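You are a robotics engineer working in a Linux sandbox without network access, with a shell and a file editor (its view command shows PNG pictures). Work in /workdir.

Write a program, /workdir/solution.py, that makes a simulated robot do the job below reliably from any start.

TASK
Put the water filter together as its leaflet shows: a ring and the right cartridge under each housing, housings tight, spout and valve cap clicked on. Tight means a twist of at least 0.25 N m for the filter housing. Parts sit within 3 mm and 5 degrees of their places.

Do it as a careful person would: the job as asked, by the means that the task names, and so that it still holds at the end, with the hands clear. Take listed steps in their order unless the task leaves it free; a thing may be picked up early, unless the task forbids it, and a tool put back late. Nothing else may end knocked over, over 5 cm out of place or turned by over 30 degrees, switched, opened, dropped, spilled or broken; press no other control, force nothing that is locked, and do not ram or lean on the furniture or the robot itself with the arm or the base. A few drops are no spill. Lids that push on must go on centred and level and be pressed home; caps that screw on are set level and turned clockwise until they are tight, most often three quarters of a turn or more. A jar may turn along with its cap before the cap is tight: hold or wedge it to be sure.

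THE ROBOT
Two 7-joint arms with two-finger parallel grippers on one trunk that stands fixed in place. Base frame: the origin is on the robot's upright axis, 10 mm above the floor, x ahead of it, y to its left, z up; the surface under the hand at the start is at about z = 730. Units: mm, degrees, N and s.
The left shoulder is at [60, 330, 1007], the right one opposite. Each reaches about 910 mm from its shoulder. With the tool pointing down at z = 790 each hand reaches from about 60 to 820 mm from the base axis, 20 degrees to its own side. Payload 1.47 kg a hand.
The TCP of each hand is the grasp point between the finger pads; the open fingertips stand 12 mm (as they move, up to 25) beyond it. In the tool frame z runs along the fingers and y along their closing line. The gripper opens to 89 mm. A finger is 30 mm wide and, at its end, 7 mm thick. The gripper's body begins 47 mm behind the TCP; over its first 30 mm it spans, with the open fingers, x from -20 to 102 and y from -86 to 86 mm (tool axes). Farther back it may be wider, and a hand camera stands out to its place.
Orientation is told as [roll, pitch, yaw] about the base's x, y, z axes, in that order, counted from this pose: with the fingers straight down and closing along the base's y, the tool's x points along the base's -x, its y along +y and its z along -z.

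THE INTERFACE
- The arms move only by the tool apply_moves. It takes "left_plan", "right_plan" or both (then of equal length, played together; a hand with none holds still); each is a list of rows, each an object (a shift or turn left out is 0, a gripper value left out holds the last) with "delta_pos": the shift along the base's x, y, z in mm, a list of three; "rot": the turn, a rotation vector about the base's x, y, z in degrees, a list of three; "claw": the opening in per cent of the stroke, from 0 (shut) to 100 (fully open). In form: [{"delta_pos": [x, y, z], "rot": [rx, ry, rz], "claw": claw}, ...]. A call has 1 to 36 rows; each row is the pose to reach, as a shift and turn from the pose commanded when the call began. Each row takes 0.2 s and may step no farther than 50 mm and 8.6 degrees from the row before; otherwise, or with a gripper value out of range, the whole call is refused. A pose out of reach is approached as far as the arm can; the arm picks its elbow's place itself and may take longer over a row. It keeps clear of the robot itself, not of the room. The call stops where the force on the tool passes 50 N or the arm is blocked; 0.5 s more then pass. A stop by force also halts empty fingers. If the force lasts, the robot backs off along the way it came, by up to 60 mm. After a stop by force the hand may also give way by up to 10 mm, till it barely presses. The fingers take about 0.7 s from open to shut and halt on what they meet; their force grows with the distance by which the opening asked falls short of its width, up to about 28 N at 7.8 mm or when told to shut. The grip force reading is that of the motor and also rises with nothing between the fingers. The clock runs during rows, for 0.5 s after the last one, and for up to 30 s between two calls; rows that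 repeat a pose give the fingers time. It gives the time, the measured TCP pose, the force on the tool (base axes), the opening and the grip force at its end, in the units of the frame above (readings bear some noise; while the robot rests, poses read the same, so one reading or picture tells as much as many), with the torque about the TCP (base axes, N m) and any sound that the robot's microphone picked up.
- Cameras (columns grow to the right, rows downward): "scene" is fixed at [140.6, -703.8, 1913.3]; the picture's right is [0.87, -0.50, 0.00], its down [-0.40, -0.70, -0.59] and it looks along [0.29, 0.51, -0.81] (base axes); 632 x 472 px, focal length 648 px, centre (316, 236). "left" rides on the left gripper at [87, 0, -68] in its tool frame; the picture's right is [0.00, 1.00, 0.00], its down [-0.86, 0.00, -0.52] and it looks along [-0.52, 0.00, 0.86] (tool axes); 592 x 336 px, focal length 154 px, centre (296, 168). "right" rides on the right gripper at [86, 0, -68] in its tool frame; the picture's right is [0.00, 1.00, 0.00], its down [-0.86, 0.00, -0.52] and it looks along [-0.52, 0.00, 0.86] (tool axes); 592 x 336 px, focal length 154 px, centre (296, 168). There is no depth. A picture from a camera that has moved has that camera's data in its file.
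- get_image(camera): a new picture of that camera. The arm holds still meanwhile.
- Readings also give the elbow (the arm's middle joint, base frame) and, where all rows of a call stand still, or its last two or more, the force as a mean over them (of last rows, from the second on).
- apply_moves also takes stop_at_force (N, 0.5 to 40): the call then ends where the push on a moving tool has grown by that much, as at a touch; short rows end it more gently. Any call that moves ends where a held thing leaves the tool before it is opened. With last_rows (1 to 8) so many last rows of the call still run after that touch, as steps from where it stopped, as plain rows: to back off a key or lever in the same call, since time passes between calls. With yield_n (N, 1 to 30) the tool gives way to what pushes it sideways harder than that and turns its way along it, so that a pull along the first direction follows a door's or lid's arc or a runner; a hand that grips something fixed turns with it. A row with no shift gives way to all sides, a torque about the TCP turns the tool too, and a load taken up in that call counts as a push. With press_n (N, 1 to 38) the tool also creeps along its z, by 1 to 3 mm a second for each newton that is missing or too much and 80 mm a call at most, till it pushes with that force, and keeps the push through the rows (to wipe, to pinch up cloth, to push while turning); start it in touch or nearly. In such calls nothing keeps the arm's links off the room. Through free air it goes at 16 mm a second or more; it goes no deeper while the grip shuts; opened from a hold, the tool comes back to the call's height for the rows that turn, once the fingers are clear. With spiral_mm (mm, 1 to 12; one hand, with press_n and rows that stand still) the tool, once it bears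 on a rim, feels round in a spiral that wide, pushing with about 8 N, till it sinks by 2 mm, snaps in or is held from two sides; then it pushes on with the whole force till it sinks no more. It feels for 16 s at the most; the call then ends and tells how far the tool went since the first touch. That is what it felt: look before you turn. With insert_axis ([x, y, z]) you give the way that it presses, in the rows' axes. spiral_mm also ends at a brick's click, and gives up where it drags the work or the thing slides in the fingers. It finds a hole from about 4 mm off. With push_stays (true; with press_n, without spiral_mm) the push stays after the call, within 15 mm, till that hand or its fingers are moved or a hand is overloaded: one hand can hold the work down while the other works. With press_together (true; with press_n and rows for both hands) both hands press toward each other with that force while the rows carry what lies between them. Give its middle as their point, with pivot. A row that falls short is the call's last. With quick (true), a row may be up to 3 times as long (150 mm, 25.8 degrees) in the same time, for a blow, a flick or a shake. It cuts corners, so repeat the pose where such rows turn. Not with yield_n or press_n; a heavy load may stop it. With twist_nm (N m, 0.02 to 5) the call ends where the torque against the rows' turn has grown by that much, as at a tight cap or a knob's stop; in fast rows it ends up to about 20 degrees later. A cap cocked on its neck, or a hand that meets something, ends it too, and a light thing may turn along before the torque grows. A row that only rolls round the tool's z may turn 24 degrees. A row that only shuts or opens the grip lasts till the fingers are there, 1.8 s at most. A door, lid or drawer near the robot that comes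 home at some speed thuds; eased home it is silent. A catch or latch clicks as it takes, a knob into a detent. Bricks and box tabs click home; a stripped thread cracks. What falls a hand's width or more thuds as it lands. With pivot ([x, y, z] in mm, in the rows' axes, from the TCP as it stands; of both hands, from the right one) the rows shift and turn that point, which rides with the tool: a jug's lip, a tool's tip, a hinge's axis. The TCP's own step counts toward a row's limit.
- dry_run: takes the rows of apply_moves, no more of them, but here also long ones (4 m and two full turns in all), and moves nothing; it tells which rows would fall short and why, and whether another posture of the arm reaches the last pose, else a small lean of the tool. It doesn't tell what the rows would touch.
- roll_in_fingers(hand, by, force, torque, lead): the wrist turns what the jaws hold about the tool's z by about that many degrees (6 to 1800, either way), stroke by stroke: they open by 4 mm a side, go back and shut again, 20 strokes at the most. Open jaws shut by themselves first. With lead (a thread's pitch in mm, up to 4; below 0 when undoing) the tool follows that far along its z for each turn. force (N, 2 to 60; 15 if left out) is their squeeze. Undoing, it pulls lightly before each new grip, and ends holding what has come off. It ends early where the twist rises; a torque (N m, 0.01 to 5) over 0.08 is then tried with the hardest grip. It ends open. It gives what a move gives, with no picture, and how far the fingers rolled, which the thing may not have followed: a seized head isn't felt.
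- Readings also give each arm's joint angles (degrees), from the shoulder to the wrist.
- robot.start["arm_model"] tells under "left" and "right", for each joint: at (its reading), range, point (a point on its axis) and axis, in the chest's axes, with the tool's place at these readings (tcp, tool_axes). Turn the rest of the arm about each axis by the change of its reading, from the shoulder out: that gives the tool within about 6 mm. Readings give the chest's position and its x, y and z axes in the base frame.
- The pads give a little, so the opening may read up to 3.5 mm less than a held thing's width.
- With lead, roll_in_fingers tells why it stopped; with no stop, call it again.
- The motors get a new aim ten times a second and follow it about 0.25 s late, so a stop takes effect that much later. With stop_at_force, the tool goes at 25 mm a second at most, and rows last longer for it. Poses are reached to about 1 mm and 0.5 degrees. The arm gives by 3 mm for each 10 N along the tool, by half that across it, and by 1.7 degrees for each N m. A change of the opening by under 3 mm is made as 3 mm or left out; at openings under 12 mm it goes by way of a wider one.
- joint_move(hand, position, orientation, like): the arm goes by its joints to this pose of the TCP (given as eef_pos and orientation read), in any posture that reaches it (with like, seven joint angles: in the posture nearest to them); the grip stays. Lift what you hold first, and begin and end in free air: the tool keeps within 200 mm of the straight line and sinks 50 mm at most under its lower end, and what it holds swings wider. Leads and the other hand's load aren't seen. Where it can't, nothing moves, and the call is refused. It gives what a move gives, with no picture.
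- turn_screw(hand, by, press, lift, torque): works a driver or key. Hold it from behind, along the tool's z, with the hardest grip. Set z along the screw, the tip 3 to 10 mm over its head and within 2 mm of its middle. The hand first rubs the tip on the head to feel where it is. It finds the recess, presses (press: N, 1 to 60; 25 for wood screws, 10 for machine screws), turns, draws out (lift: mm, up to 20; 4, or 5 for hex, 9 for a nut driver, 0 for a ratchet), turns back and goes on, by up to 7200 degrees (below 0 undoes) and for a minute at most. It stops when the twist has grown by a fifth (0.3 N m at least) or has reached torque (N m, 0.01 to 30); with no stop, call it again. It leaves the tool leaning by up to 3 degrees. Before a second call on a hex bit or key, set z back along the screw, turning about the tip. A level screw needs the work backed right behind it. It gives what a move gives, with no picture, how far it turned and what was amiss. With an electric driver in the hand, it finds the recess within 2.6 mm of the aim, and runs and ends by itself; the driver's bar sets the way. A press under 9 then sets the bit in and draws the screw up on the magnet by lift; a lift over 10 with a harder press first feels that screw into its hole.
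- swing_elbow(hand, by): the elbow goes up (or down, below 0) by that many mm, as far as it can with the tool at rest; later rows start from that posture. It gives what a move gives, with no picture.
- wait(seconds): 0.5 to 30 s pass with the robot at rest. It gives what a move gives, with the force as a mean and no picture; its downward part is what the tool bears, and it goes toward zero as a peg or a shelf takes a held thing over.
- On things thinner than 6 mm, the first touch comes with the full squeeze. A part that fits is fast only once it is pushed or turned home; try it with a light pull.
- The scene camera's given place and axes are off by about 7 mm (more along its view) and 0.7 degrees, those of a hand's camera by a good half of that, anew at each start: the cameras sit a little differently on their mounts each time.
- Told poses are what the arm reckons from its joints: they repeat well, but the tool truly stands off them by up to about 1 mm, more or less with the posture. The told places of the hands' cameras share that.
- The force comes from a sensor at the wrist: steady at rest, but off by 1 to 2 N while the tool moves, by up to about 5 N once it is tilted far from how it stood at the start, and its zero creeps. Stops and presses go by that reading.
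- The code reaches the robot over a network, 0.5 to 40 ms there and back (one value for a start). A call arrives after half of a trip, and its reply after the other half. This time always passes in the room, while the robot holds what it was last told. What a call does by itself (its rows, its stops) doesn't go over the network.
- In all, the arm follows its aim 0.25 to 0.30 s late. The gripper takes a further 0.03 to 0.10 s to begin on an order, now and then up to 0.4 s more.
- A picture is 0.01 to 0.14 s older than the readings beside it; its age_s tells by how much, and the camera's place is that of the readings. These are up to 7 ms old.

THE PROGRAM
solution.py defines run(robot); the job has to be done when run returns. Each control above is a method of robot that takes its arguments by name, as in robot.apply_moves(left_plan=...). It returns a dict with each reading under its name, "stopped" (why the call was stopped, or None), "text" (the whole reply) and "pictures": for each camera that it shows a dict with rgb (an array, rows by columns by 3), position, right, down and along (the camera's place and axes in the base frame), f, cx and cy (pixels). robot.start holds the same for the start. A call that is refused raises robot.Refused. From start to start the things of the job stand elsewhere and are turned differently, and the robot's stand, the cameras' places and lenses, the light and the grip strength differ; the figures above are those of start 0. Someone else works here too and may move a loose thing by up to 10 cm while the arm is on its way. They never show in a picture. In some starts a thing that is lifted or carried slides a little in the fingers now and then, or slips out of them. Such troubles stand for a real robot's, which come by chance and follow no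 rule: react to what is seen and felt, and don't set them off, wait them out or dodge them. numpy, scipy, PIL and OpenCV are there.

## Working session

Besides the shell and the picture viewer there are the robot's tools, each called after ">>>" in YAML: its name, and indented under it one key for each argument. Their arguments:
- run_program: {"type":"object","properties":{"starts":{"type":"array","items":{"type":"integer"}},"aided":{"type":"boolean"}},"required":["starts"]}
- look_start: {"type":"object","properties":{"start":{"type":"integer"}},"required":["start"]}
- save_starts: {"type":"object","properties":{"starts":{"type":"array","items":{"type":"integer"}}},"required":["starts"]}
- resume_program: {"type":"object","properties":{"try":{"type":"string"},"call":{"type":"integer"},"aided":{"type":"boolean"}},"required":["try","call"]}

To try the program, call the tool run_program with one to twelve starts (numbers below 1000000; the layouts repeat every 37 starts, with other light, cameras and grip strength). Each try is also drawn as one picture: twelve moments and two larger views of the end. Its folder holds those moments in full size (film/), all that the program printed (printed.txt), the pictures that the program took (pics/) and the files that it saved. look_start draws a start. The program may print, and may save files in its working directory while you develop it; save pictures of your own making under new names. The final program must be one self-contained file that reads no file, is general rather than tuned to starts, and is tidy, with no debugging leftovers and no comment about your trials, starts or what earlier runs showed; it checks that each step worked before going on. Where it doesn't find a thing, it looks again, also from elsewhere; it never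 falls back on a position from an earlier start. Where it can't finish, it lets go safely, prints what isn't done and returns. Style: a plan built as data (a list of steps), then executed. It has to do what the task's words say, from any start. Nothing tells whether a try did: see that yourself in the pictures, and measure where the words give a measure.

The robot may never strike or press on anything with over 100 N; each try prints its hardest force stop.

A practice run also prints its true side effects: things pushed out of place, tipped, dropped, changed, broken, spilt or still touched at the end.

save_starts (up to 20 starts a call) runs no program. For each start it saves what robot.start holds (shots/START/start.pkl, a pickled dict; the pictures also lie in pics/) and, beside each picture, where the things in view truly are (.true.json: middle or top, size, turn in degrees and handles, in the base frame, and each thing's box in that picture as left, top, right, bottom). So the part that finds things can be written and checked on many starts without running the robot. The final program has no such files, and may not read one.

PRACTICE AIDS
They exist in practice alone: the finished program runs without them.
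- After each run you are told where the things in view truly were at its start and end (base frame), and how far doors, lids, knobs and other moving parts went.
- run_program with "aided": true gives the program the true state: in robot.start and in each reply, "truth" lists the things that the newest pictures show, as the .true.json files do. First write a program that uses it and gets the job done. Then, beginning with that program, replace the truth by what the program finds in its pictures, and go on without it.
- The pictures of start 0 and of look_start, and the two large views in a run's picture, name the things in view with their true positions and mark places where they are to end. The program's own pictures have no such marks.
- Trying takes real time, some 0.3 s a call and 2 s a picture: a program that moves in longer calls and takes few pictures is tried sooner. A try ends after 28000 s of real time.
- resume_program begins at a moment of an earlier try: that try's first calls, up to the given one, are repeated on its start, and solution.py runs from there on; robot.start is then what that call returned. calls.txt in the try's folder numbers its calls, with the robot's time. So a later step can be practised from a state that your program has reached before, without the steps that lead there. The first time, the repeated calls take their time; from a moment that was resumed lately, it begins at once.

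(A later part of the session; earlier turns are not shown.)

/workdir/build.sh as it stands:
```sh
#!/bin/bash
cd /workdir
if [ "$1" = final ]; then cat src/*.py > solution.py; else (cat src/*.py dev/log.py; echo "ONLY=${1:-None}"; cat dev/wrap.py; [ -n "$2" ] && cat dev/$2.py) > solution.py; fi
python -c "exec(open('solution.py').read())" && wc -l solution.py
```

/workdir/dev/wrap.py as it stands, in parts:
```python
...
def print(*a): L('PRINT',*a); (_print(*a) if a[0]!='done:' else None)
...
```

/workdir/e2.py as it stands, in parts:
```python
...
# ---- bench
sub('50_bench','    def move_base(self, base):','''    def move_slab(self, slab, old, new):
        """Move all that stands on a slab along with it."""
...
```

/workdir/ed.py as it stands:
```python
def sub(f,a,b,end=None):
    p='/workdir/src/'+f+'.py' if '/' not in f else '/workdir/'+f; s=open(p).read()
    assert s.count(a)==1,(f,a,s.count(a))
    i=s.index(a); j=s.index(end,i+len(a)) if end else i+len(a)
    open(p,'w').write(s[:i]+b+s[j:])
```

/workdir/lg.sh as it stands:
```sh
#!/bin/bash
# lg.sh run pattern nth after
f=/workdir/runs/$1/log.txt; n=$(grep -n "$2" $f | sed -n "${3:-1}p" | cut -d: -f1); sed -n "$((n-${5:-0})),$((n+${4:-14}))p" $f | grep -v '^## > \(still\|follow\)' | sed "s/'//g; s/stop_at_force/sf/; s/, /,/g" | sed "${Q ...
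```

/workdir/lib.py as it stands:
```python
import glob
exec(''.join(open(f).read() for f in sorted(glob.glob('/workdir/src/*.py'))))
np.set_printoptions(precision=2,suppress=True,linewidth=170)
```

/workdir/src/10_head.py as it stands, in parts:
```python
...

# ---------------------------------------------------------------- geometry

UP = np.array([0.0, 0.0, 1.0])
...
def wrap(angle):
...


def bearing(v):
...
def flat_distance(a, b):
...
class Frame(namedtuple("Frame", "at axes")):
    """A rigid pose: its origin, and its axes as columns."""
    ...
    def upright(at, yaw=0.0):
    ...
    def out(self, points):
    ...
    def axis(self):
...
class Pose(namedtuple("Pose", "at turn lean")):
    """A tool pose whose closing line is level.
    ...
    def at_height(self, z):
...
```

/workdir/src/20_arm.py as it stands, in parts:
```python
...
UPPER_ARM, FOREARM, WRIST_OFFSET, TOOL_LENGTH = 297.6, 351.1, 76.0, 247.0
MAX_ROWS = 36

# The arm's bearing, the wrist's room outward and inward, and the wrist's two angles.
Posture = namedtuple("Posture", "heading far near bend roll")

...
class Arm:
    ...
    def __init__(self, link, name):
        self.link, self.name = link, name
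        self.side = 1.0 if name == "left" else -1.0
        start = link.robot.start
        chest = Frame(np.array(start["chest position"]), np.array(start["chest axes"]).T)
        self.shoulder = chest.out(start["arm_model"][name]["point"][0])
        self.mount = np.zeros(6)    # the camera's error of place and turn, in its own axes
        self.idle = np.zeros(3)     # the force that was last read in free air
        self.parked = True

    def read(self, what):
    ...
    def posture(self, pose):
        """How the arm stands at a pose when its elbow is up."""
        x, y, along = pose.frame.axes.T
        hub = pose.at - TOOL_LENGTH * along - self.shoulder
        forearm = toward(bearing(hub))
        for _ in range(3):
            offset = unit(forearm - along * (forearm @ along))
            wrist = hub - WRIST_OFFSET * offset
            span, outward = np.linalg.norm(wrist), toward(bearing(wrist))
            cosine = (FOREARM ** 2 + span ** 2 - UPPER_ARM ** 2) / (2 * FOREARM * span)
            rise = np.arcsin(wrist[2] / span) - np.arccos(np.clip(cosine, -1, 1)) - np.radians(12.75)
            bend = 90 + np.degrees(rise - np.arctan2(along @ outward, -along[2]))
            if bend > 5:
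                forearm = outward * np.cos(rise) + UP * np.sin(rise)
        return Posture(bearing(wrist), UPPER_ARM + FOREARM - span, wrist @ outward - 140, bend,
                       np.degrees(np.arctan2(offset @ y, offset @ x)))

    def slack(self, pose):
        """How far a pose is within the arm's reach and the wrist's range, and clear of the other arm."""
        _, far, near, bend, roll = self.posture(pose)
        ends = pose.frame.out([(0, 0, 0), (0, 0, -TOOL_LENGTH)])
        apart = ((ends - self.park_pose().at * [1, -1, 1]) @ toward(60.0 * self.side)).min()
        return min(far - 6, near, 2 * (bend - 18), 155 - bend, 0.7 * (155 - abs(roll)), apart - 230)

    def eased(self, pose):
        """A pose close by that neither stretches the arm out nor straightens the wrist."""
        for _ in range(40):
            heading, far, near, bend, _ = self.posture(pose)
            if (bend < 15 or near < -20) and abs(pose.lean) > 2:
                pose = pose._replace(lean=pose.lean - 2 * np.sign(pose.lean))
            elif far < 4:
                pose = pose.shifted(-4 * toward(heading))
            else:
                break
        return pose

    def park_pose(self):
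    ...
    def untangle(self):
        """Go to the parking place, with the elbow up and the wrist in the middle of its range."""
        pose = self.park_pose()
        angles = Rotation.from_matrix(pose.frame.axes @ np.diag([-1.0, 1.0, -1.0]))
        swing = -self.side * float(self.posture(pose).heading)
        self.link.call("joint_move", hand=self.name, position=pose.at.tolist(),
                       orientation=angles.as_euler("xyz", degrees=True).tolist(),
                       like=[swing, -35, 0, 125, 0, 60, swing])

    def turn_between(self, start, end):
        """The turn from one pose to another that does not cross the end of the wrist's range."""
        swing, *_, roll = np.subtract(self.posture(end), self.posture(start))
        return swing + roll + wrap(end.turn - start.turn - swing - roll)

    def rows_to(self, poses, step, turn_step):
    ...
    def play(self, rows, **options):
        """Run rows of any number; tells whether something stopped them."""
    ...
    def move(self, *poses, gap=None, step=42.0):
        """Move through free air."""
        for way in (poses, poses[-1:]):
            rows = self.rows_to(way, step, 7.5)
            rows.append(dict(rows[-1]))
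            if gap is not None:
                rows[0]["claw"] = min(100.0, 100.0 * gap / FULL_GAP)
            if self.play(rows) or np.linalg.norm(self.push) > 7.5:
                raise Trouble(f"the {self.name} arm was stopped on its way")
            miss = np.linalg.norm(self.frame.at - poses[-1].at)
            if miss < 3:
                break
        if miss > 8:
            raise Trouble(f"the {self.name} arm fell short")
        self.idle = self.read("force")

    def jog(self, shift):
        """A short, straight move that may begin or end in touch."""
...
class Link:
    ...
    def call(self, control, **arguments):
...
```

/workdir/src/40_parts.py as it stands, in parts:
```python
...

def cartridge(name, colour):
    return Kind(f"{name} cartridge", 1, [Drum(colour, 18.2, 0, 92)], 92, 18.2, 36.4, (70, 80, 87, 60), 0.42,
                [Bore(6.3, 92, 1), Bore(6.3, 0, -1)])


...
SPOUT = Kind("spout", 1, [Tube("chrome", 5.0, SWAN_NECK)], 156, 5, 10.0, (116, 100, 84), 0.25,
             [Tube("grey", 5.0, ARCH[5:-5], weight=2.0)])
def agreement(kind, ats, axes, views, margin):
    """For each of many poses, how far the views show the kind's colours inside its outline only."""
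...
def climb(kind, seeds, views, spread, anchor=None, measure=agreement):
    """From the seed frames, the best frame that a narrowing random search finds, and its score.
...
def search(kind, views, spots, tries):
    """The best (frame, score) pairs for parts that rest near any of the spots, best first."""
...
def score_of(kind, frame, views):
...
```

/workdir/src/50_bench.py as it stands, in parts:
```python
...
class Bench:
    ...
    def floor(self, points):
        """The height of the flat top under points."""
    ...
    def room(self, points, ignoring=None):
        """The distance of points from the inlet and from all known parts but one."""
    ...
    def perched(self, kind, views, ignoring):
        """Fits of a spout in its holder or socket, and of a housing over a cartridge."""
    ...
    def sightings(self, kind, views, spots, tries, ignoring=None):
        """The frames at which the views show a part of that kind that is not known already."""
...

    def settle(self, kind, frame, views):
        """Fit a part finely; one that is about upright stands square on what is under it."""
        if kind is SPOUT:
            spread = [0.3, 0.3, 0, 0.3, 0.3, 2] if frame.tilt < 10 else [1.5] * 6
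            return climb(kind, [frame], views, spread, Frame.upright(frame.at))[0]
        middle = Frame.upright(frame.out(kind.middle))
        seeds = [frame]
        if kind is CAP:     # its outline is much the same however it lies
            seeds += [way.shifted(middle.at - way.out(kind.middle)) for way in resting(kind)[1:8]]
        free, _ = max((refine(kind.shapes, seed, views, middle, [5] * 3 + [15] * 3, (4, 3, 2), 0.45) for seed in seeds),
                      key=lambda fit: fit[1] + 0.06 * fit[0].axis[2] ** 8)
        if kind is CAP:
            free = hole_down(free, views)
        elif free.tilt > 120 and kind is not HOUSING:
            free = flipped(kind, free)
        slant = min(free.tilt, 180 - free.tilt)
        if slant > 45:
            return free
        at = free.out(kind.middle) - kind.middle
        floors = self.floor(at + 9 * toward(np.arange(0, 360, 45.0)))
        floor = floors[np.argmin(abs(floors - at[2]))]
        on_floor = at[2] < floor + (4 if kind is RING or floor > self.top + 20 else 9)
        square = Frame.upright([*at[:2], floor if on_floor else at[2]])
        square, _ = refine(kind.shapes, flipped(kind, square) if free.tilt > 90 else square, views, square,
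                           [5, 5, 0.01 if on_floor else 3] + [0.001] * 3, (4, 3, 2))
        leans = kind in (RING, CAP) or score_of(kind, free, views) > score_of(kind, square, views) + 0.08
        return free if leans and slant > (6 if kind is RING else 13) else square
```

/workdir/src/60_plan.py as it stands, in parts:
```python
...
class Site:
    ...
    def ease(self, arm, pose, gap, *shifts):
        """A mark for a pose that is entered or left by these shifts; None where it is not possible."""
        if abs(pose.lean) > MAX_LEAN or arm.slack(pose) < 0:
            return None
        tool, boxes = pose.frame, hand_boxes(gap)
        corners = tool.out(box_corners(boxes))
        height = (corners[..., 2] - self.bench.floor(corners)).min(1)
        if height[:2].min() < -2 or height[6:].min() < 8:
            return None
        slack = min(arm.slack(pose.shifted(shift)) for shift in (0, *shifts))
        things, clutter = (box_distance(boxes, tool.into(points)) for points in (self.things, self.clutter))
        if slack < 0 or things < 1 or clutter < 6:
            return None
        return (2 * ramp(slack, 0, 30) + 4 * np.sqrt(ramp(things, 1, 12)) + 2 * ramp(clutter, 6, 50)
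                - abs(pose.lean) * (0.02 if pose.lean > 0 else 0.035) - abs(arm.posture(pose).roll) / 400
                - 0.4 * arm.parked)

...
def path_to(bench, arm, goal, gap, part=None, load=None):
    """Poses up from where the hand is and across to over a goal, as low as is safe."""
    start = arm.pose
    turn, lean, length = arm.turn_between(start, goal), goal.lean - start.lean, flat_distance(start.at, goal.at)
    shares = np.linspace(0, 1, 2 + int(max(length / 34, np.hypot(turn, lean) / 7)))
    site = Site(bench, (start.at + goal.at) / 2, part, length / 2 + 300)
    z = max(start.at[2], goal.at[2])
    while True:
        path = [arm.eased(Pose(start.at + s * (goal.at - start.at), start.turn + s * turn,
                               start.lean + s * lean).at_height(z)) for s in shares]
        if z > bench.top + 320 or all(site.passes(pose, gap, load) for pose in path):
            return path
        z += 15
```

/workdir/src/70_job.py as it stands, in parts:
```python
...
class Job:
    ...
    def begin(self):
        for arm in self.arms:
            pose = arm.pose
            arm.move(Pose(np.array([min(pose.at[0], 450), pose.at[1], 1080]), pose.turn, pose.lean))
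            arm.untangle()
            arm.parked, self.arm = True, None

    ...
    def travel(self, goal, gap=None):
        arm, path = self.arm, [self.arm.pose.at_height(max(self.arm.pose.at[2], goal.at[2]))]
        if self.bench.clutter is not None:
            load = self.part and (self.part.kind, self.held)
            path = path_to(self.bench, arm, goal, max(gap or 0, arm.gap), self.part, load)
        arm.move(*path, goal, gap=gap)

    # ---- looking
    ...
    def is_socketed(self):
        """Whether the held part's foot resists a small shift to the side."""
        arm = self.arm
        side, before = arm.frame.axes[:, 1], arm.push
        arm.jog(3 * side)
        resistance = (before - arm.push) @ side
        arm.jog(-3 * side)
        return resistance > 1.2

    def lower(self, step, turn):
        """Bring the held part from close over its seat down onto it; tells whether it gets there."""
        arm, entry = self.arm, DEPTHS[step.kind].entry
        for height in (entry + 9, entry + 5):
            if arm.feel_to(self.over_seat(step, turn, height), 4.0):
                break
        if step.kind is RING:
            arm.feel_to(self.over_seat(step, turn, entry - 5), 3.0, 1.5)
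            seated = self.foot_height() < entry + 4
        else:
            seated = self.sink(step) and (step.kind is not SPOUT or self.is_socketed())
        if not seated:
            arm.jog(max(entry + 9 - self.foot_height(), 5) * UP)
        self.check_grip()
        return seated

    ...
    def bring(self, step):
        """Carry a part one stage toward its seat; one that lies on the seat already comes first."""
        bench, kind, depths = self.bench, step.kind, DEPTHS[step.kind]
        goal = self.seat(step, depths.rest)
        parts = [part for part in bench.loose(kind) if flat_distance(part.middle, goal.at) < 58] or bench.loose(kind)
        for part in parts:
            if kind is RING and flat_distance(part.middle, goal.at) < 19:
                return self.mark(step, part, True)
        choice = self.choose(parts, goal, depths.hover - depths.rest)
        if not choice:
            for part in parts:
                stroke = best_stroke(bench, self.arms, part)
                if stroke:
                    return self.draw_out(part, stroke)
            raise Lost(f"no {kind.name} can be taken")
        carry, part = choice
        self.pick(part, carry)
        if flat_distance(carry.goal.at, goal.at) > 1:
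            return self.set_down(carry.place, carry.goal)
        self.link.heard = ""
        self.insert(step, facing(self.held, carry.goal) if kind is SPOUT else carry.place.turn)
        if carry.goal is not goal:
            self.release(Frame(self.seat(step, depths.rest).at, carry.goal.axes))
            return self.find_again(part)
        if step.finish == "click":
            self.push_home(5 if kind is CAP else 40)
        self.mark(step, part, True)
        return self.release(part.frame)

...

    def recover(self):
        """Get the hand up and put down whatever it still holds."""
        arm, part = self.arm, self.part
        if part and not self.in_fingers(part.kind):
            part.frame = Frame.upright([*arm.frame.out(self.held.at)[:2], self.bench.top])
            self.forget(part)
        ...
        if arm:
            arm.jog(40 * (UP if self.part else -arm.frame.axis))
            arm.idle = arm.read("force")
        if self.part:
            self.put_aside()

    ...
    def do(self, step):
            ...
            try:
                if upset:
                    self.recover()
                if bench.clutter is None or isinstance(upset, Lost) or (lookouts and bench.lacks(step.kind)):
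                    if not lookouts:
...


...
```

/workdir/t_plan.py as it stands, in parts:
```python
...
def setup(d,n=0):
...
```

```bash
cd /workdir && grep -E "^## (> pick|DROP|> draw_out|PRINT|< find_again|< still|< take)" runs/018_start0/log.txt | sed 's/np.float64//g; s/array//g; s/cartridge//; s/## //; s/take_stock.*spou/stock spou/' | cut -c1-150 | tail -32;  Q='s/zzz//' W=260 ./lg.sh 018_start0 'was stopped on' 1 3 7
```

```text
< find_again (([629.3,  22.5, 734.3]), '0.55', 'ERR [ -5.8  -4.9 -17.5] tilt 80.3/93')
> pick spout [629.3  22.5 734.3] ease 12.7 right lean 30/-50 roll -114/-54 goal [475.6  23.4 765.8]
< still_there (True, '0.55', 'ERR [ -7.4  -3.5 -18.9] tilt 80.7/93')
< find_again (([ 745.2, -410.1,  816.8]), '0.21', 'ERR [ 353.4 -532.8  126.2] tilt 1.0/75')
> pick spout [ 745.2 -410.1  816.8] ease 15.2 right lean 10/11 roll -66/97 goal [474.9  23.1 765.8]
< still_there (False, '0.03', 'ERR [ 353.4 -532.8  126.2] tilt 1.0/75')
< find_again (([ 582.7, -411.8,  734.9]), '0.40', 'ERR [ 142.3 -489.2   39.8] tilt 89.9/75')
PRINT spout clicked on: the spout has moved
> pick spout [ 582.7 -411.8  734.9] ease 11.7 right lean 55/-35 roll 142/-48 goal [474.9  23.1 765.8]
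< still_there (False, '0.08', 'ERR [ 142.3 -489.2   39.8] tilt 89.9/75')
PRINT spout clicked on: the spout is not where it was
< stock spou', [473.0, 6.0, 772.0], 87)]
> draw_out (([472.7,   5.7, 772.3]), Pose(at=([493.9,  11.5, 802.6]), turn=600, lean=0), ([ 20.8, -12. ,   0. ]))
< still_there (True, '0.15', 'ERR [ 55.6 -48.9  81. ] tilt 87.1/75')
PRINT spout clicked on: the spout is not where it was
< stock spou', [469.0, 7.0, 771.0], 82)]
> draw_out (([469.2,   6.5, 770.7]), Pose(at=([505.2,  10.9, 799.3]), turn=0, lean=-30), ([24.,  0.,  0.]))
< still_there (False, '0.06', 'ERR [ 55.3 -48.2  79.1] tilt 81.8/75')
< find_again (([448.9,  42.2, 767.7]), '0.35', 'ERR [ 69.  -66.9  91.7] tilt 102.4/75')
> pick spout [448.9  42.2 767.7] ease 7.7 left lean -42/60 roll 41/-138 goal [475.9  23.3 765.8]
< still_there (True, '0.25', 'ERR [ 68.4 -63.3  86.5] tilt 104.8/75')
PRINT spout clicked on: the left arm was stopped on its way
> pick spout [448.1  45.  761.8] ease 9.0 left lean -42/63 roll 40/-139 goal [475.9  23.3 765.8]
PRINT spout clicked on: the left arm was stopped on its way
> pick spout [448.1  45.  761.8] ease 9.0 left lean -42/63 roll 40/-139 goal [475.9  23.3 765.8]
PRINT spout clicked on: the left arm was stopped on its way
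> pick spout [448.1  45.  761.8] ease 9.0 left lean -42/63 roll 40/-139 goal [475.9  23.3 765.8]
PRINT spout clicked on: the left arm was stopped on its way
> pick spout [448.1  45.  761.8] ease 9.0 left lean -42/63 roll 40/-139 goal [475.9  23.3 765.8]
< still_there (True, '0.25', 'ERR [ 66.6 -61.5  85.9] tilt 104.7/75')
PRINT spout clicked on: the left arm was stopped on its way
PRINT not done: spout clicked on
280 t624 r 20  -> [369.6,-439.4,1037.2] [0.1,25.0,-179.9] F[-0.6,-0.2,0.4] Tz0.01 g88.4/0.0 q[-135,79,138,148,-52,80,24] 
281 t628 joint r 0  -> [370.3,-440.4,1037.6] [0.2,24.9,-179.8] F[-0.4,-0.3,0.3] Tz0.01 g88.4/0.1 q[-39,-50,10,152,24,58,-40] 
282 t632 l 20  -> [493.1,91.8,843.5] [0.2,-40.9,-131.0] F[-1.4,-0.2,5.2] Tz0.08 g48.8/0.1 q[-30,39,51,108,9,63,62] 
283 pic left #78
## < still_there (True,0.25,ERR [ 68.4 -63.3  86.5] tilt 104.8/75)
284 t633 l 2  -> [492.7,90.6,836.7] [1.1,-37.5,-131.0] F[0.2,2.2,25.7] Tz0.21 g24.1/0.1 q[-29,37,50,110,8,59,63] 
## PRINT spout clicked on: the left arm was stopped on its way
## > recover 
285 t635 l 6  -> [500.4,109.4,856.0] [-0.1,-43.1,-130.7] F[-0.9,0.0,0.2] Tz0.05 g24.1/0.1 q[-32,40,52,105,9,68,62] 
## > pick spout [448.1  45.  761.8] ease 9.0 left lean -42/63 roll 40/-139 goal [475.9  23.3 765.8]
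```

```bash
cd /workdir && W=170 ./lg.sh 018_start0 '> pick spout .629' 1 48 0 | cut -c1-170
```

```text
## > pick spout [629.3  22.5 734.3] ease 12.7 right lean 30/-50 roll -114/-54 goal [475.6  23.4 765.8]
184 t402 r 14  -> [600.5,62.1,809.1] [-0.1,30.3,125.4] F[-0.7,-0.1,0.4] Tz0.03 g48.8/0.0 
185 pic right #49
## < still_there (True,0.55,ERR [ -7.4  -3.5 -18.9] tilt 80.7/93)
186 t403 r 2  -> [602.5,60.8,793.8] [0.0,29.8,125.5] F[-0.7,-0.2,0.3] Tz0.04 g24.1/0.1 
187 t406 r 10 {sf: 4.0} -> [613.4,42.7,759.5] [-0.1,30.3,125.3] F[-0.7,-0.3,1.2] Tz0.03 g24.1/0.1 ["STOP 10 (right hand): force
188 t407 r 2  -> [613.4,42.8,759.5] [-0.1,30.3,125.4] F[-0.7,-0.4,0.6] Tz0.04 g24.1/0.1 
189 t408 r 1  -> [613.4,42.9,759.5] [-0.1,30.3,125.4] F[-0.5,-0.2,0.4] Tz0.04 g10.0/28.1 
190 t410 r 7 {sf: 7.0} -> [612.8,43.0,787.4] [-0.1,30.3,125.3] F[-0.7,-0.3,-0.1] Tz0.04 g10.0/27.9 
## < pick (([65.2, 0. ,85.3]),([-44.2,  0. ,-36.5]))
## > insert 
191 t414 r 19  -> [480.9,0.3,923.7] [0.3,-50.7,102.3] F[-0.4,-0.3,-0.1] Tz-0.07 g10.0/27.3 
## > sight_load None
192 pic right #50
## < sight_load (([65.2, 0. ,85.3]),([-44.2,  0. ,-36.5]),,ERR [-10.5  16.5  -0.7] tilt 0.3/12)
## < follow_base (([576.2,-69.7,758.8]),126.6,share 0.89,[([576.0,-68.0,758.0],127.0)])
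193 t416 r 7 {sf: 4.0} -> [480.6,-1.4,894.8] [-0.3,-50.3,102.4] F[-0.5,-0.2,0.0] Tz-0.08 g10.0/28.0 
194 t417 r 1 {sf: 4.0} -> [480.2,0.0,890.3] [0.3,-50.7,101.9] F[-0.6,-0.3,-0.1] Tz-0.08 g10.0/27.9 
## > sink 
195 t419 r 9 {sf: 4.0} -> [480.4,0.3,871.0] [0.2,-50.7,101.9] F[-0.5,-0.4,0.9] Tz-0.1 g10.0/27.7 ["STOP 9 (right hand): force
## < sink (np.True_,foot 35.7)
## > is_socketed 
196 t420 r 2  -> [476.9,-0.8,871.0] [0.2,-50.7,101.9] F[-0.5,-0.1,0.5] Tz-0.08 g10.0/28.2 
197 t421 r 2  -> [480.4,0.1,870.9] [-0.3,-50.3,102.4] F[-0.8,-0.1,0.3] Tz-0.08 g10.0/27.8 
## < is_socketed False
198 t422 r 4  -> [479.7,-0.2,894.4] [-0.3,-50.4,102.3] F[-0.6,-0.2,-0.2] Tz-0.08 g10.0/27.8 
199 t424 r 6  -> [480.5,-0.9,923.3] [0.3,-50.7,101.8] F[-0.6,-0.3,-0.2] Tz-0.08 g10.0/27.5 
## > sight_load None
200 pic right #51
## < sight_load (([65.2, 0. ,85.3]),([-44.2,  0. ,-36.5]),,ERR [-9.8 16.6 -1.1] tilt 0.3/12)
## < follow_base (([575.4,-70.3,758.8]),126.2,share 0.91,[([576.0,-68.0,758.0],127.0)])
## > gauge [65.2  0.  85.3]
201 t425 r 2  -> [490.3,1.8,923.3] [-0.3,-50.3,102.2] F[-0.6,-0.3,-0.1] Tz-0.09 g10.0/27.8 
202 t429 r 16 {sf: 3.0} -> [491.1,2.2,879.6] [0.1,-50.2,102.3] F[-0.5,-0.2,0.2] Tz-0.06 g10.0/27.9 
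203 t430 r 3  -> [491.2,1.6,897.4] [0.0,-50.2,102.3] F[-0.5,-0.3,-0.3] Tz-0.07 g10.0/28.3 
## < gauge [65.2  0.  85.3]
204 t431 r 4 {sf: 4.0} -> [480.2,-0.6,894.5] [0.5,-50.5,102.0] F[-0.5,-0.2,-0.2] Tz-0.07 g10.0/28.1 
205 t432 r 1 {sf: 4.0} -> [480.3,-0.7,890.5] [-0.7,-50.5,102.8] F[-0.5,-0.3,-0.2] Tz-0.07 g10.0/28.2 
## > sink 
206 t434 r 9 {sf: 4.0} -> [480.3,0.2,870.8] [0.5,-50.5,102.0] F[-0.7,0.0,0.6] Tz-0.08 g10.0/27.6 ["STOP 9 (right hand): force
## < sink (np.True_,foot 35.4)
## > is_socketed 
207 t435 r 2  -> [477.0,-0.8,870.7] [0.5,-50.5,102.0] F[-0.9,-0.3,0.5] Tz-0.09 g10.0/27.9 
208 t436 r 2  -> [480.1,-0.2,870.7] [0.4,-50.4,102.0] F[-0.4,-0.4,0.3] Tz-0.09 g10.0/28.3 
## < is_socketed False
209 t438 r 4  -> [479.7,-0.2,894.7] [0.4,-50.4,102.0] F[-0.6,-0.3,-0.2] Tz-0.07 g10.0/28.1 
```

View /workdir/runs/018_start0/film.png

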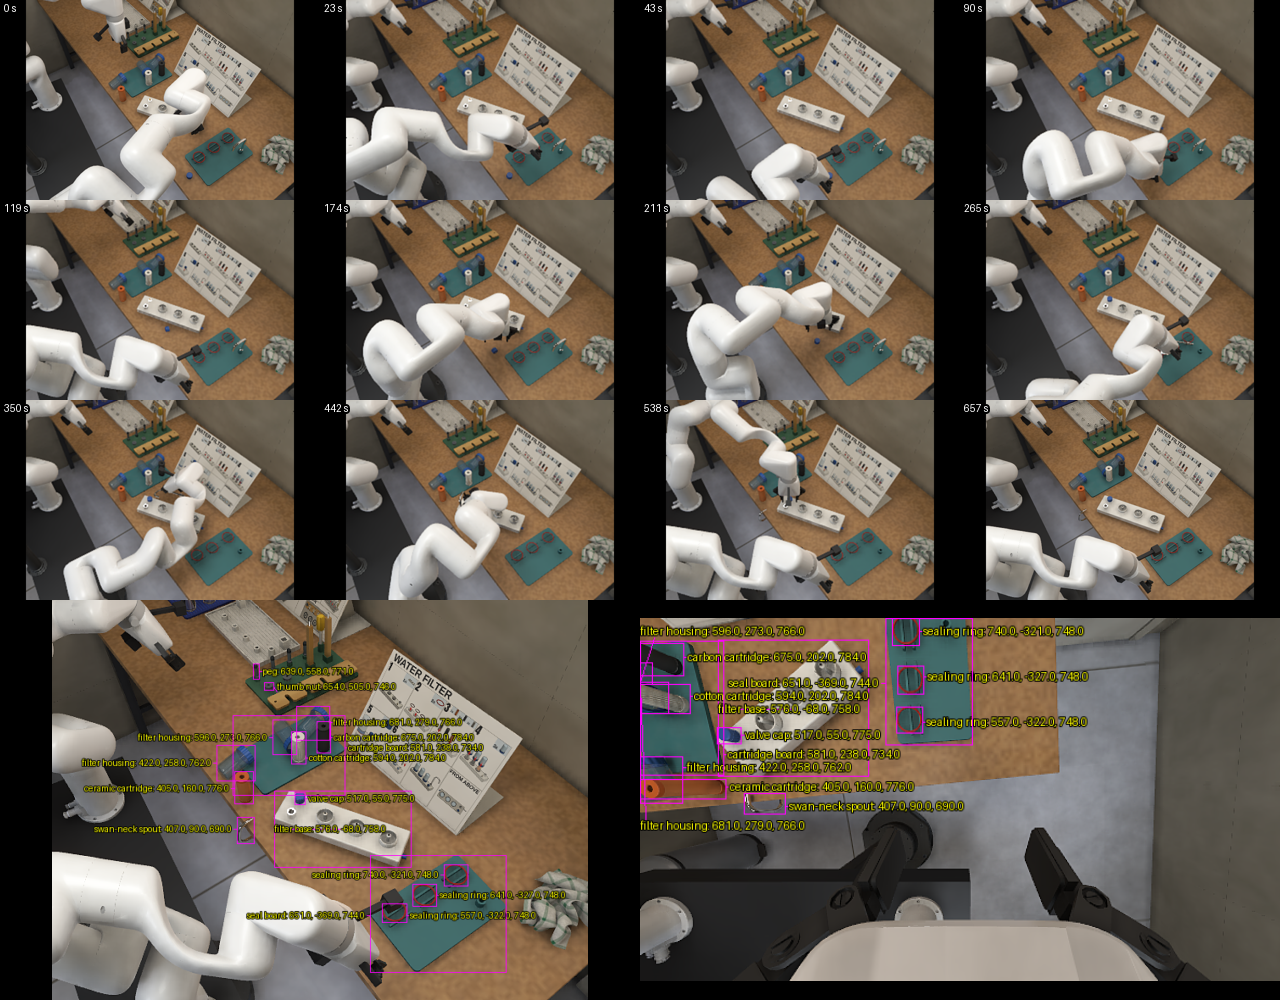

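```bash
cd /workdir && export OMP_NUM_THREADS=1 && cat > e1.py <<'E'
from ed import sub
sub('10_head','''# ---------------------------------------------------------------- geometry''','''class Balked(Trouble):
    """An arm could not go where it was sent."""


# ---------------------------------------------------------------- geometry''')
sub('20_arm','''# The arm's bearing, the wrist's room outward and inward, and the wrist's two angles.
Posture = namedtuple("Posture", "heading far near bend roll")''','''# The arm's bearing, the wrist's room outward and inward, the elbow's height, and the wrist's two angles.
Posture = namedtuple("Posture", "heading far near elbow bend roll")''')
sub('20_arm','''            rise = np.arcsin(wrist[2] / span) - np.arccos(np.clip(cosine, -1, 1)) - np.radians(12.75)
''','''            slope = np.arcsin(wrist[2] / span) - np.arccos(np.clip(cosine, -1, 1))
            rise = slope - np.radians(FOREARM_CRANK)
''')
sub('20_arm','''        return Posture(bearing(wrist), UPPER_ARM + FOREARM - span, wrist @ outward - 140, bend,
''','''        elbow = self.shoulder[2] + wrist[2] - FOREARM * np.sin(slope)
        return Posture(bearing(wrist), UPPER_ARM + FOREARM - span, wrist @ outward - 140, elbow, bend,
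''')
sub('20_arm','''MAX_ROWS = 36
''','''FOREARM_CRANK = 12.75       # the angle between the forearm's axis and the line from elbow to wrist
MAX_ROWS = 36
''')
sub('20_arm','_, far, near, bend, roll = self.posture(pose)','_, far, near, _, bend, roll = self.posture(pose)')
sub('20_arm','heading, far, near, bend, _ = self.posture(pose)','heading, far, near, _, bend, _ = self.posture(pose)')
sub('20_arm','''        self.parked = True
''','''        self.balked = []            # the poses that it has failed to get to
        self.parked = True
''')
sub('20_arm','''        """Go to the parking place, with the elbow up and the wrist in the middle of its range."""
        pose = self.park_pose()
''','''        """Go up and to the parking place, with the elbow up and the wrist in the middle of its range."""
        pose = self.park_pose()
        if flat_distance(self.pose.at, pose.at) > 20:
            self.play(self.rows_to([self.eased(self.pose.at_height(pose.at[2] + 40))], 42.0, 7.5))
''')
sub('20_arm','''    def turn_between(self''','''    def raise_elbow(self):
        sag = float(self.posture(self.pose).elbow - self.read("elbow")[2])
        if sag > 50:
            self.link.call("swing_elbow", hand=self.name, by=sag - 10)

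    def misgivings(self, pose):
        """How often the arm has failed to get to a pose like this one."""
        return sum(flat_distance(pose.at, other.at) < 100 and abs(wrap(pose.turn - other.turn)) < 25
                   and abs(pose.lean - other.lean) < 15 for other in self.balked)

    def turn_between(self''')
sub('20_arm','''            if self.play(rows) or np.linalg.norm(self.push) > 7.5:''','''            stopped = self.play(rows) or np.linalg.norm(self.push) > 7.5
            miss = np.linalg.norm(self.frame.at - poses[-1].at)
            if stopped or miss < 3:
                break
        if stopped or miss > 8:
            self.balked.append(poses[-1])
            raise Balked(f"the {self.name} arm {'was stopped on its way' if stopped else 'fell short'}")
''','''        self.idle = self.read("force")

    def jog''')
sub('60_plan','''- 0.4 * arm.parked)''','''- 0.4 * arm.parked - 2 * arm.misgivings(pose))''')
sub('60_plan','''    z = max(start.at[2], goal.at[2])
''','''    z = max(start.at[2], goal.at[2])
    if len(shares) > 4:     # the forearm, too, has to pass over everything
        z = max(z, bench.top + 250 - TOOL_LENGTH * min(-pose.frame.axis[2] for pose in (start, goal)))
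''')
sub('70_job','''            pose = arm.pose
            arm.move(Pose(np.array([min(pose.at[0], 450), pose.at[1], 1080]), pose.turn, pose.lean))
''','''            pose = arm.pose
            arm.move(Pose(np.array([min(pose.at[0], 450), pose.at[1], 1080]), pose.turn, pose.lean))
''')
sub('70_job','''        arm.move(*path, goal, gap=gap)
''','''        arm.move(*path, *[goal] * (abs(goal.lean) < 35), gap=gap)
        arm.raise_elbow()
        if abs(goal.lean) >= 35:
            arm.move(goal)
''')
sub('70_job','''    def recover(self):
        """Get the hand up and put down whatever it still holds."""''','''    def recover(self, upset):
        """Get the hand up and put down whatever it still holds."""''')
sub('70_job','''            arm.idle = arm.read("force")
        if self.part:''','''            if isinstance(upset, Balked):
                arm.untangle()
            arm.idle = arm.read("force")
        if self.part:''')
sub('70_job','''                    self.recover()
''','''                    self.recover(upset)
''')
sub('70_job','''        self.recover()
        return False''','''        self.recover(upset)
        return False''')
sub('70_job','''        """Whether the held part's foot resists a small shift to the side."""''','''        """Whether the held part's foot resists a small shift to either side."""
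        arm, resistances = self.arm, []
        side, before = arm.frame.axes[:, 1], arm.push
        for way in (side, -side):
            arm.jog(3 * way)
            resistances.append((before - arm.push) @ way)
            arm.jog(-3 * way)
        return min(resistances) > 0.7

''','''    def lower(self''')
sub('70_job','''        carry, part = choice
''','''        carry, part = choice
        unsure = kind is SPOUT and part.frame.tilt > 10     # of how it is turned in the fingers
''')
sub('70_job','''        if carry.goal is not goal:''','''        if unsure or carry.goal is not goal:''')
sub('50_bench','''    def settle(self, kind, frame, views):''','''    def weighed_down(self, kind, ats, axes, views, margin):
        """The agreement of many poses of a spout, marked down for its height and for sinking into a top."""
        points = kind.surface @ axes.transpose(0, 2, 1) + ats[:, None]
        sunk = np.maximum(self.floor(points) + kind.radius - 1 - points[..., 2], 0).max(1)
        return agreement(kind, ats, axes, views, margin) - 0.03 * sunk - 0.01 * points[..., 2].mean(1)

    def settle(self, kind, frame, views):''')
sub('50_bench','''        if kind is SPOUT:
            spread =''','''        if kind is SPOUT and frame.tilt < 10:
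            return climb(kind, [frame], views, [0.3, 0.3, 0, 0.3, 0.3, 2], Frame.upright(frame.at))[0]
        if kind is SPOUT:
            for spread in (5, 3, 1.5):
                frame, _ = climb(kind, [frame], views, [spread] * 6, measure=self.weighed_down)
            return frame
''','''        middle = Frame.upright(frame.out(kind.middle))''')
E
python e1.py; grep -B2 "< is_socketed \(np.\)\?True" runs/01[58]*/log.txt | grep -o "start[0-9]*\|F\[[^]]*\]" | paste - - - - - | cut -f1,2,4 | head -40; W=150 ./lg.sh 018_start0 '< is_socketed \(np.\)\?True' 1 4 12
cat > t_sp3.py <<'E'
import sys; args=sys.argv[1:]; sys.argv=sys.argv[:1]
from t_plan import *
for d in sorted(x.split('/')[1] for a in args for x in glob.glob(f'runs/{a}*')):
  j,b,start,M,mk=setup(d,-1)
  V=[]; last=None; f=None; b.parts=[p for p in b.parts if p.kind is not SPOUT]
  for i,m in enumerate(M):
    T=[t for t in m['truth'] if 'spout' in t['name']]
    if m['tag'] in('overview','find_again'):
        if last!=m['tag'] or len(V)==6: V=[]
        V.append(m)
    last=m['tag']
    if not T or T[0]['tilt']<30: continue
    t=T[0]; c=np.array(t['centre'],float); v=mk(m)
    if c[2]<b.top: continue
    if m['tag']=='pick' and flat_distance(c,v.tool.at)<130 and f is not None: V=V+[m,m]; f=b.settle(SPOUT,f,[mk(x) for x in V])
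    elif (m['tag']=='find_again' and len(V)==2 and flat_distance(c,v.tool.at)<130 or m['tag']=='overview' and len(V)==6):
        f=next(b.sightings(SPOUT,[mk(x) for x in V],b.spots[flat_distance(b.spots,c)<150],3),None)
    else: continue
    print(d,i,m['tag'],len(V),'true',t['tilt'],'h %.0f'%(c[2]-b.top),f is not None and '%s %.1f %.2f'%(f.out([36,0,78])-c,f.tilt,score_of(SPOUT,f,[mk(x) for x in V])),flush=True)
E
python t_sp3.py 018
```

```text
start12	F[1.0, -0.9, -1.0]	F[-0.6, -0.7, -0.4]
start19	F[-1.7, 3.2, 1.0]	F[0.7, 1.2, -0.2]
start22	F[2.9, 1.6, -1.6]	F[-0.2, 0.1, -0.6]
start23	F[-1.3, 4.7, 0.4]	F[0.5, 1.9, -0.6]
start25	F[1.5, 4.2, -0.9]	F[-0.4, 1.9, 0.3]
start0	F[0.6, 0.5, 3.3]	F[-1.1, -0.2, 3.2]
start11	F[1.2, -2.3, -1.8]	F[0.6, 0.2, -1.7]
start29	F[3.6, 1.6, 1.3]	F[0.5, -0.2, 1.8]
start29	F[3.8, 2.3, -0.7]	F[1.7, 0.7, 0.0]
start31	F[2.8, -0.9, 0.7]	F[1.2, -1.8, 1.2]
start7	F[2.2, -2.0, 1.7]	F[0.1, 0.3, 0.8]
start8	F[2.9, 0.5, 0.7]	F[0.4, -0.4, -0.1]
start8	F[1.9, 2.9, 0.1]	F[0.2, -0.2, 0.3]
207 t435 r 2  -> [477.0,-0.8,870.7] [0.5,-50.5,102.0] F[-0.9,-0.3,0.5] Tz-0.09 g10.0/27.9 
208 t436 r 2  -> [480.1,-0.2,870.7] [0.4,-50.4,102.0] F[-0.4,-0.4,0.3] Tz-0.09 g10.0/28.3 
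## < is_socketed False
209 t438 r 4  -> [479.7,-0.2,894.7] [0.4,-50.4,102.0] F[-0.6,-0.3,-0.2] Tz-0.07 g10.0/28.1 
210 t438 r 1 {sf: 4.0} -> [480.4,-0.3,894.8] [-0.2,-49.4,102.5] F[-0.4,-0.5,-0.4] Tz-0.07 g10.0/27.7 
211 t439 r 1 {sf: 4.0} -> [479.9,-1.4,890.9] [0.3,-49.0,101.6] F[-0.6,-0.1,0.0] Tz-0.08 g10.0/27.9 
## > sink 
212 t442 r 9 {sf: 4.0} -> [479.8,-0.9,869.9] [0.4,-49.1,101.6] F[-1.0,0.1,1.7] Tz-0.06 g10.0/28.5 
## < sink (np.True_,foot 33.9)
## > is_socketed 
213 t442 r 2  -> [478.1,-1.8,869.9] [-0.2,-49.1,102.0] F[0.6,0.5,3.3] Tz-0.06 g10.0/27.7 
214 t443 r 2  -> [479.6,-1.2,869.6] [0.2,-49.1,101.7] F[-1.1,-0.2,3.2] Tz-0.07 g10.0/27.4 
## < is_socketed True
## < insert foot 33.6
215 t444 r 1  -> [479.5,-1.4,868.7] [0.2,-49.1,101.7] F[-0.4,-0.2,0.3] Tz-0.05 g18.9/0.1 
216 t447 r 10  -> [497.1,-82.7,941.1] [0.1,-49.1,101.7] F[-0.5,-0.2,0.3] Tz-0.07 g18.9/0.0 [heard: thud]
## > find_again 
018_start0 37 overview 6 true 90 h 24 [ 1.01 -0.32 -1.95] 90.0 0.56
018_start0 40 find_again 2 true 102 h 30 [-2.01  1.2   2.18] 104.9 0.52
018_start0 41 pick 4 true 102 h 30 [ -2.19  -2.08 -10.55] 92.5 0.47
018_start0 44 find_again 2 true 93 h 22 [-0.17 -0.31 -1.13] 92.0 0.61
018_start0 45 pick 4 true 93 h 22 [ 1.05 -0.46 -0.76] 93.1 0.59
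018_start0 48 find_again 2 true 93 h 28 [ 0.82 -2.62 -3.25] 90.4 0.57
018_start0 49 pick 4 true 93 h 28 [-0.57 -0.05 -0.32] 93.5 0.61
018_start11 38 overview 6 true 92 h 15 [ 1.03 -0.25 -0.38] 91.3 0.72
018_start11 39 pick 8 true 92 h 15 [ 1.05 -0.47 -0.84] 90.4 0.69
018_start11 42 find_again 2 true 92 h 7 [ 23.62 182.42 105.28] 1.0 0.22
018_start11 46 pick 4 true 92 h 7 [ 20.65 181.67 106.  ] 1.3 0.10
018_start11 51 find_again 2 true 92 h 8 [-0.63 -1.21 -2.04] 90.7 0.44
018_start11 57 overview 6 true 92 h 8 [ 0.77  1.08 -2.55] 90.9 0.72
018_start11 58 pick 8 true 92 h 8 [ 0.65  1.03 -3.34] 90.0 0.68
018_start29 29 overview 6 true 85 h 16 [-1.32  0.79 -0.14] 83.1 0.61
018_start29 30 pick 8 true 85 h 16 [-0.64  0.46 -0.17] 83.2 0.59
018_start29 32 find_again 2 true 85 h 16 [-3.82  0.67 -0.9 ] 88.5 0.62
018_start29 33 pick 4 true 85 h 16 [-0.01 -0.59  2.78] 88.3 0.55
018_start29 35 find_again 2 true 85 h 16 [-4.31  1.16 -2.16] 87.9 0.62
018_start29 38 find_again 2 true 92 h 15 [ 1.95 -0.26  3.23] 92.0 0.84
018_start29 39 pick 4 true 92 h 15 [-0.17  1.11  0.54] 90.6 0.67
018_start29 42 find_again 2 true 93 h 24 [ 2.06 -0.9  -1.88] 91.1 0.61
018_start29 43 pick 4 true 93 h 24 [ 1.95  0.34 -2.31] 92.0 0.56
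018_start29 48 find_again 2 true 92 h 7 [3.03 1.54 0.75] 90.9 0.74
018_start29 54 overview 6 true 92 h 7 [ 4.43  0.04 -1.15] 90.9 0.73
018_start29 55 pick 8 true 92 h 7 [ 3.41  0.12 -2.87] 90.0 0.62
018_start31 29 overview 6 true 96 h 29 [  1.34  -2.95 -16.58] 89.8 0.35
018_start31 30 pick 8 true 96 h 29 [  1.54  -1.43 -16.85] 89.9 0.34
018_start31 32 find_again 2 true 95 h 25 [ -3.31  -1.87 -11.3 ] 90.1 0.39
018_start31 33 pick 4 true 95 h 25 [-0.95  0.37 -7.47] 89.9 0.35
018_start31 36 find_again 2 true 93 h 30 [-0.14  0.91 -2.95] 92.7 0.61
018_start31 37 pick 4 true 93 h 30 [-0.32  0.64 -2.1 ] 93.7 0.67
018_start31 39 find_again 2 true 93 h 30 [-0.53  1.3  -4.83] 90.9 0.61
018_start31 40 pick 4 true 93 h 30 [-0.67  0.89 -3.07] 92.6 0.65
018_start7 33 overview 6 true 93 h 17 [ 0.55 -1.31 -4.1 ] 91.0 0.57
018_start7 34 pick 8 true 93 h 17 [ 1.06  0.15 -3.06] 92.2 0.55
018_start8 41 overview 6 true 97 h 17 [-27.53 -15.87  -5.93] 93.0 0.58
018_start8 44 find_again 2 true 97 h 15 [  96.29 -157.4    70.79] 1.0 0.21
018_start8 48 pick 4 true 97 h 15 [  98.05 -156.96   71.08] 1.2 0.03
```

```bash
cd /workdir && export OMP_NUM_THREADS=1 && cat > e1.py <<'E'
from ed import sub
sub('70_job','''        """Whether the held part's foot resists a small shift to either side."""''','''        """Whether the held part's foot, raised off whatever it stands on, resists a shift to either side."""
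        arm, side, pushes = self.arm, self.arm.frame.axes[:, 1], []
        for shift in (2.5 * UP, 4 * side, -8 * side, 4 * side, -2 * UP):
            arm.jog(shift)
            pushes.append(arm.push @ side)
        return pushes[2] - pushes[1] > 2 and pushes[2] > 0 > pushes[1]

''','''    def lower(self''')
sub('50_bench','0.01 * points[..., 2].mean(1)','0.005 * points[..., 2].mean(1)')
E
python e1.py; cat > t_x.py <<'E'
import sys; sys.argv=sys.argv[:1]
from t_plan import *
from multiprocessing import Pool
def one(d):
    j,b,start,M,mk=setup(d); V=[mk(m) for m in M[:6]]; b.parts=[p for p in b.parts if p.kind is not SPOUT]
    P=[s for _,s in b.perched(SPOUT,V,None)]; t=time.time()
    spots=b.spots[b.room(b.spots+10*UP)>2]
    S=[s for f,s in search(SPOUT,V,spots,5) if b.room(f.out(SPOUT.core)).min()>0]
    return '%s %.2f/%.2f %.2f %.0fs'%(d.split('start')[1],*P,max(S,default=0),time.time()-t)
D={f.split('/')[1].split('_')[1]:f.split('/')[1] for f in sorted(glob.glob('runs/01[0-8]*/bench*.pkl'))}
print(' | '.join(Pool(2).map(one,list(D.values()))))
E
python t_x.py
```

```text
Still running in the background as job /tmp/bash_jobs.1000/6e4ceb0f1ece (pid 7447).
```

```bash
cat /tmp/bash_jobs.1000/6e4ceb0f1ece/stdout /tmp/bash_jobs.1000/6e4ceb0f1ece/stderr
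```

```text
21 0.50/0.17 0.31 50s | 4 0.47/0.14 0.30 28s | 0 0.45/0.12 0.26 37s | 10 0.29/0.13 0.28 36s | 17 0.50/0.14 0.27 34s | 27 0.46/0.09 0.25 40s | 29 0.53/0.11 0.27 37s | 32 0.57/0.08 0.26 33s | 35 0.39/0.14 0.26 34s | 8 0.55/0.15 0.30 38s | 18 0.46/0.11 0.27 36s | 26 0.62/0.13 0.27 49s | 36 0.59/0.13 0.30 40s | 1 0.56/0.14 0.25 36s | 2 0.46/0.14 0.26 39s | 3 0.63/0.18 0.34 50s | 5 0.60/0.13 0.27 37s | 7 0.42/0.10 0.30 40s | 11 0.50/0.11 0.29 33s | 12 0.46/0.16 0.28 34s | 13 0.42/0.13 0.25 36s | 14 0.52/0.18 0.27 51s | 15 0.53/0.12 0.30 38s | 16 0.63/0.16 0.29 39s | 19 0.42/0.15 0.28 41s | 20 0.49/0.15 0.27 37s | 22 0.61/0.14 0.31 44s | 23 0.56/0.14 0.29 38s | 25 0.54/0.15 0.26 42s | 24 0.63/0.19 0.26 35s | 31 0.50/0.11 0.25 38s | 33 0.61/0.10 0.31 39s | 34 0.48/0.13 0.27 32s | 6 0.62/0.15 0.25 36s
```

```bash
cd /workdir && for f in runs/01[458]*/log.txt; do grep -E "^## (> pick|< still|< find)" $f | grep -A2 "pick spout" | grep -v pick | grep -o "\(still_there ([A-Za-z]*\|find_again\).*tilt [0-9]\.[0-9]/[0-9]*" | sed -E "s/(still_there \(.|find).*'(0\.[0-9]+)'.*\/(.*)/\1 \2 t\3/; s/still_there \(//"; done | sort | tr '\n' ';'
```

```text
F 0.02 t97;F 0.03 t75;F 0.06 t107;F 0.08 t93;F 0.10 t107;F 0.12 t92;F 0.19 t2;F 0.39 t1;False, '-0.01', 'ERR [ 1.9 41.6 -0.9] tilt 1.0/2;False, '-0.01', 'ERR [-18.1  35.6  -1.9] tilt 1.0/2;T 0.30 t0;T 0.55 t0;T 0.66 t1;T 0.75 t1;T 0.83 t1;T 0.91 t1;T 0.93 t1;T 0.97 t1;find 0.20 t107;find 0.21 t75;find 0.22 t92;find 0.26 t0;find 0.40 t1;find 0.43 t0;n 0.54 t2;n 0.61 t1;n 0.70 t1;n 0.72 t1;n 0.74 t1;n 0.76 t1;n 0.76 t1;n 0.77 t1;n 0.79 t1;n 0.80 t1;n 0.84 t1;n 0.86 t1;
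```

```bash
cd /workdir && export OMP_NUM_THREADS=1 && cat > e1.py <<'E'
from ed import sub
sub('50_bench','''        perched = sorted(self.perched(kind, views, ignoring), key=lambda fit: -fit[1])''','''        perched = sorted(self.perched(kind, views, spots, ignoring), key=lambda fit: -fit[1])
        sure = 0.3 if kind is SPOUT else LEAST_PERCHED
        yield from (frame for frame, score in perched if score > sure)
''','''        spots = spots[self.room''')
sub('50_bench','''                yield self.settle(kind, frame, views)
''','''                yield self.settle(kind, frame, views)
        yield from (frame for frame, score in perched if LEAST_PERCHED < score <= sure)
''')
sub('50_bench','def perched(self, kind, views, ignoring):','def perched(self, kind, views, spots, ignoring):')
sub('50_bench','''            if all(flat_distance(at, part.frame.at) > 20 for part in others):''','''            if flat_distance(spots, at).min() < 20 and all(flat_distance(at, part.frame.at) > 20 for part in others):''')
sub('50_bench','''INLET = ''','''LEAST_PERCHED = 0.19    # the score that will do for a part in a place that is made for it
INLET = ''')
sub('50_bench','SPOUT_SAG = 1.0     #','SPOUT_SAG = 1.0         #')
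sub('40_parts','(116, 100, 84), 0.25','(116, 100, 84), 0.35')
sub('70_job','(0.5, kind.least_score / 2)','(0.5, 0.15)')
E
python e1.py; ./build.sh "[0,1,2,9,10]" d1
```

```text
2019 solution.py
```

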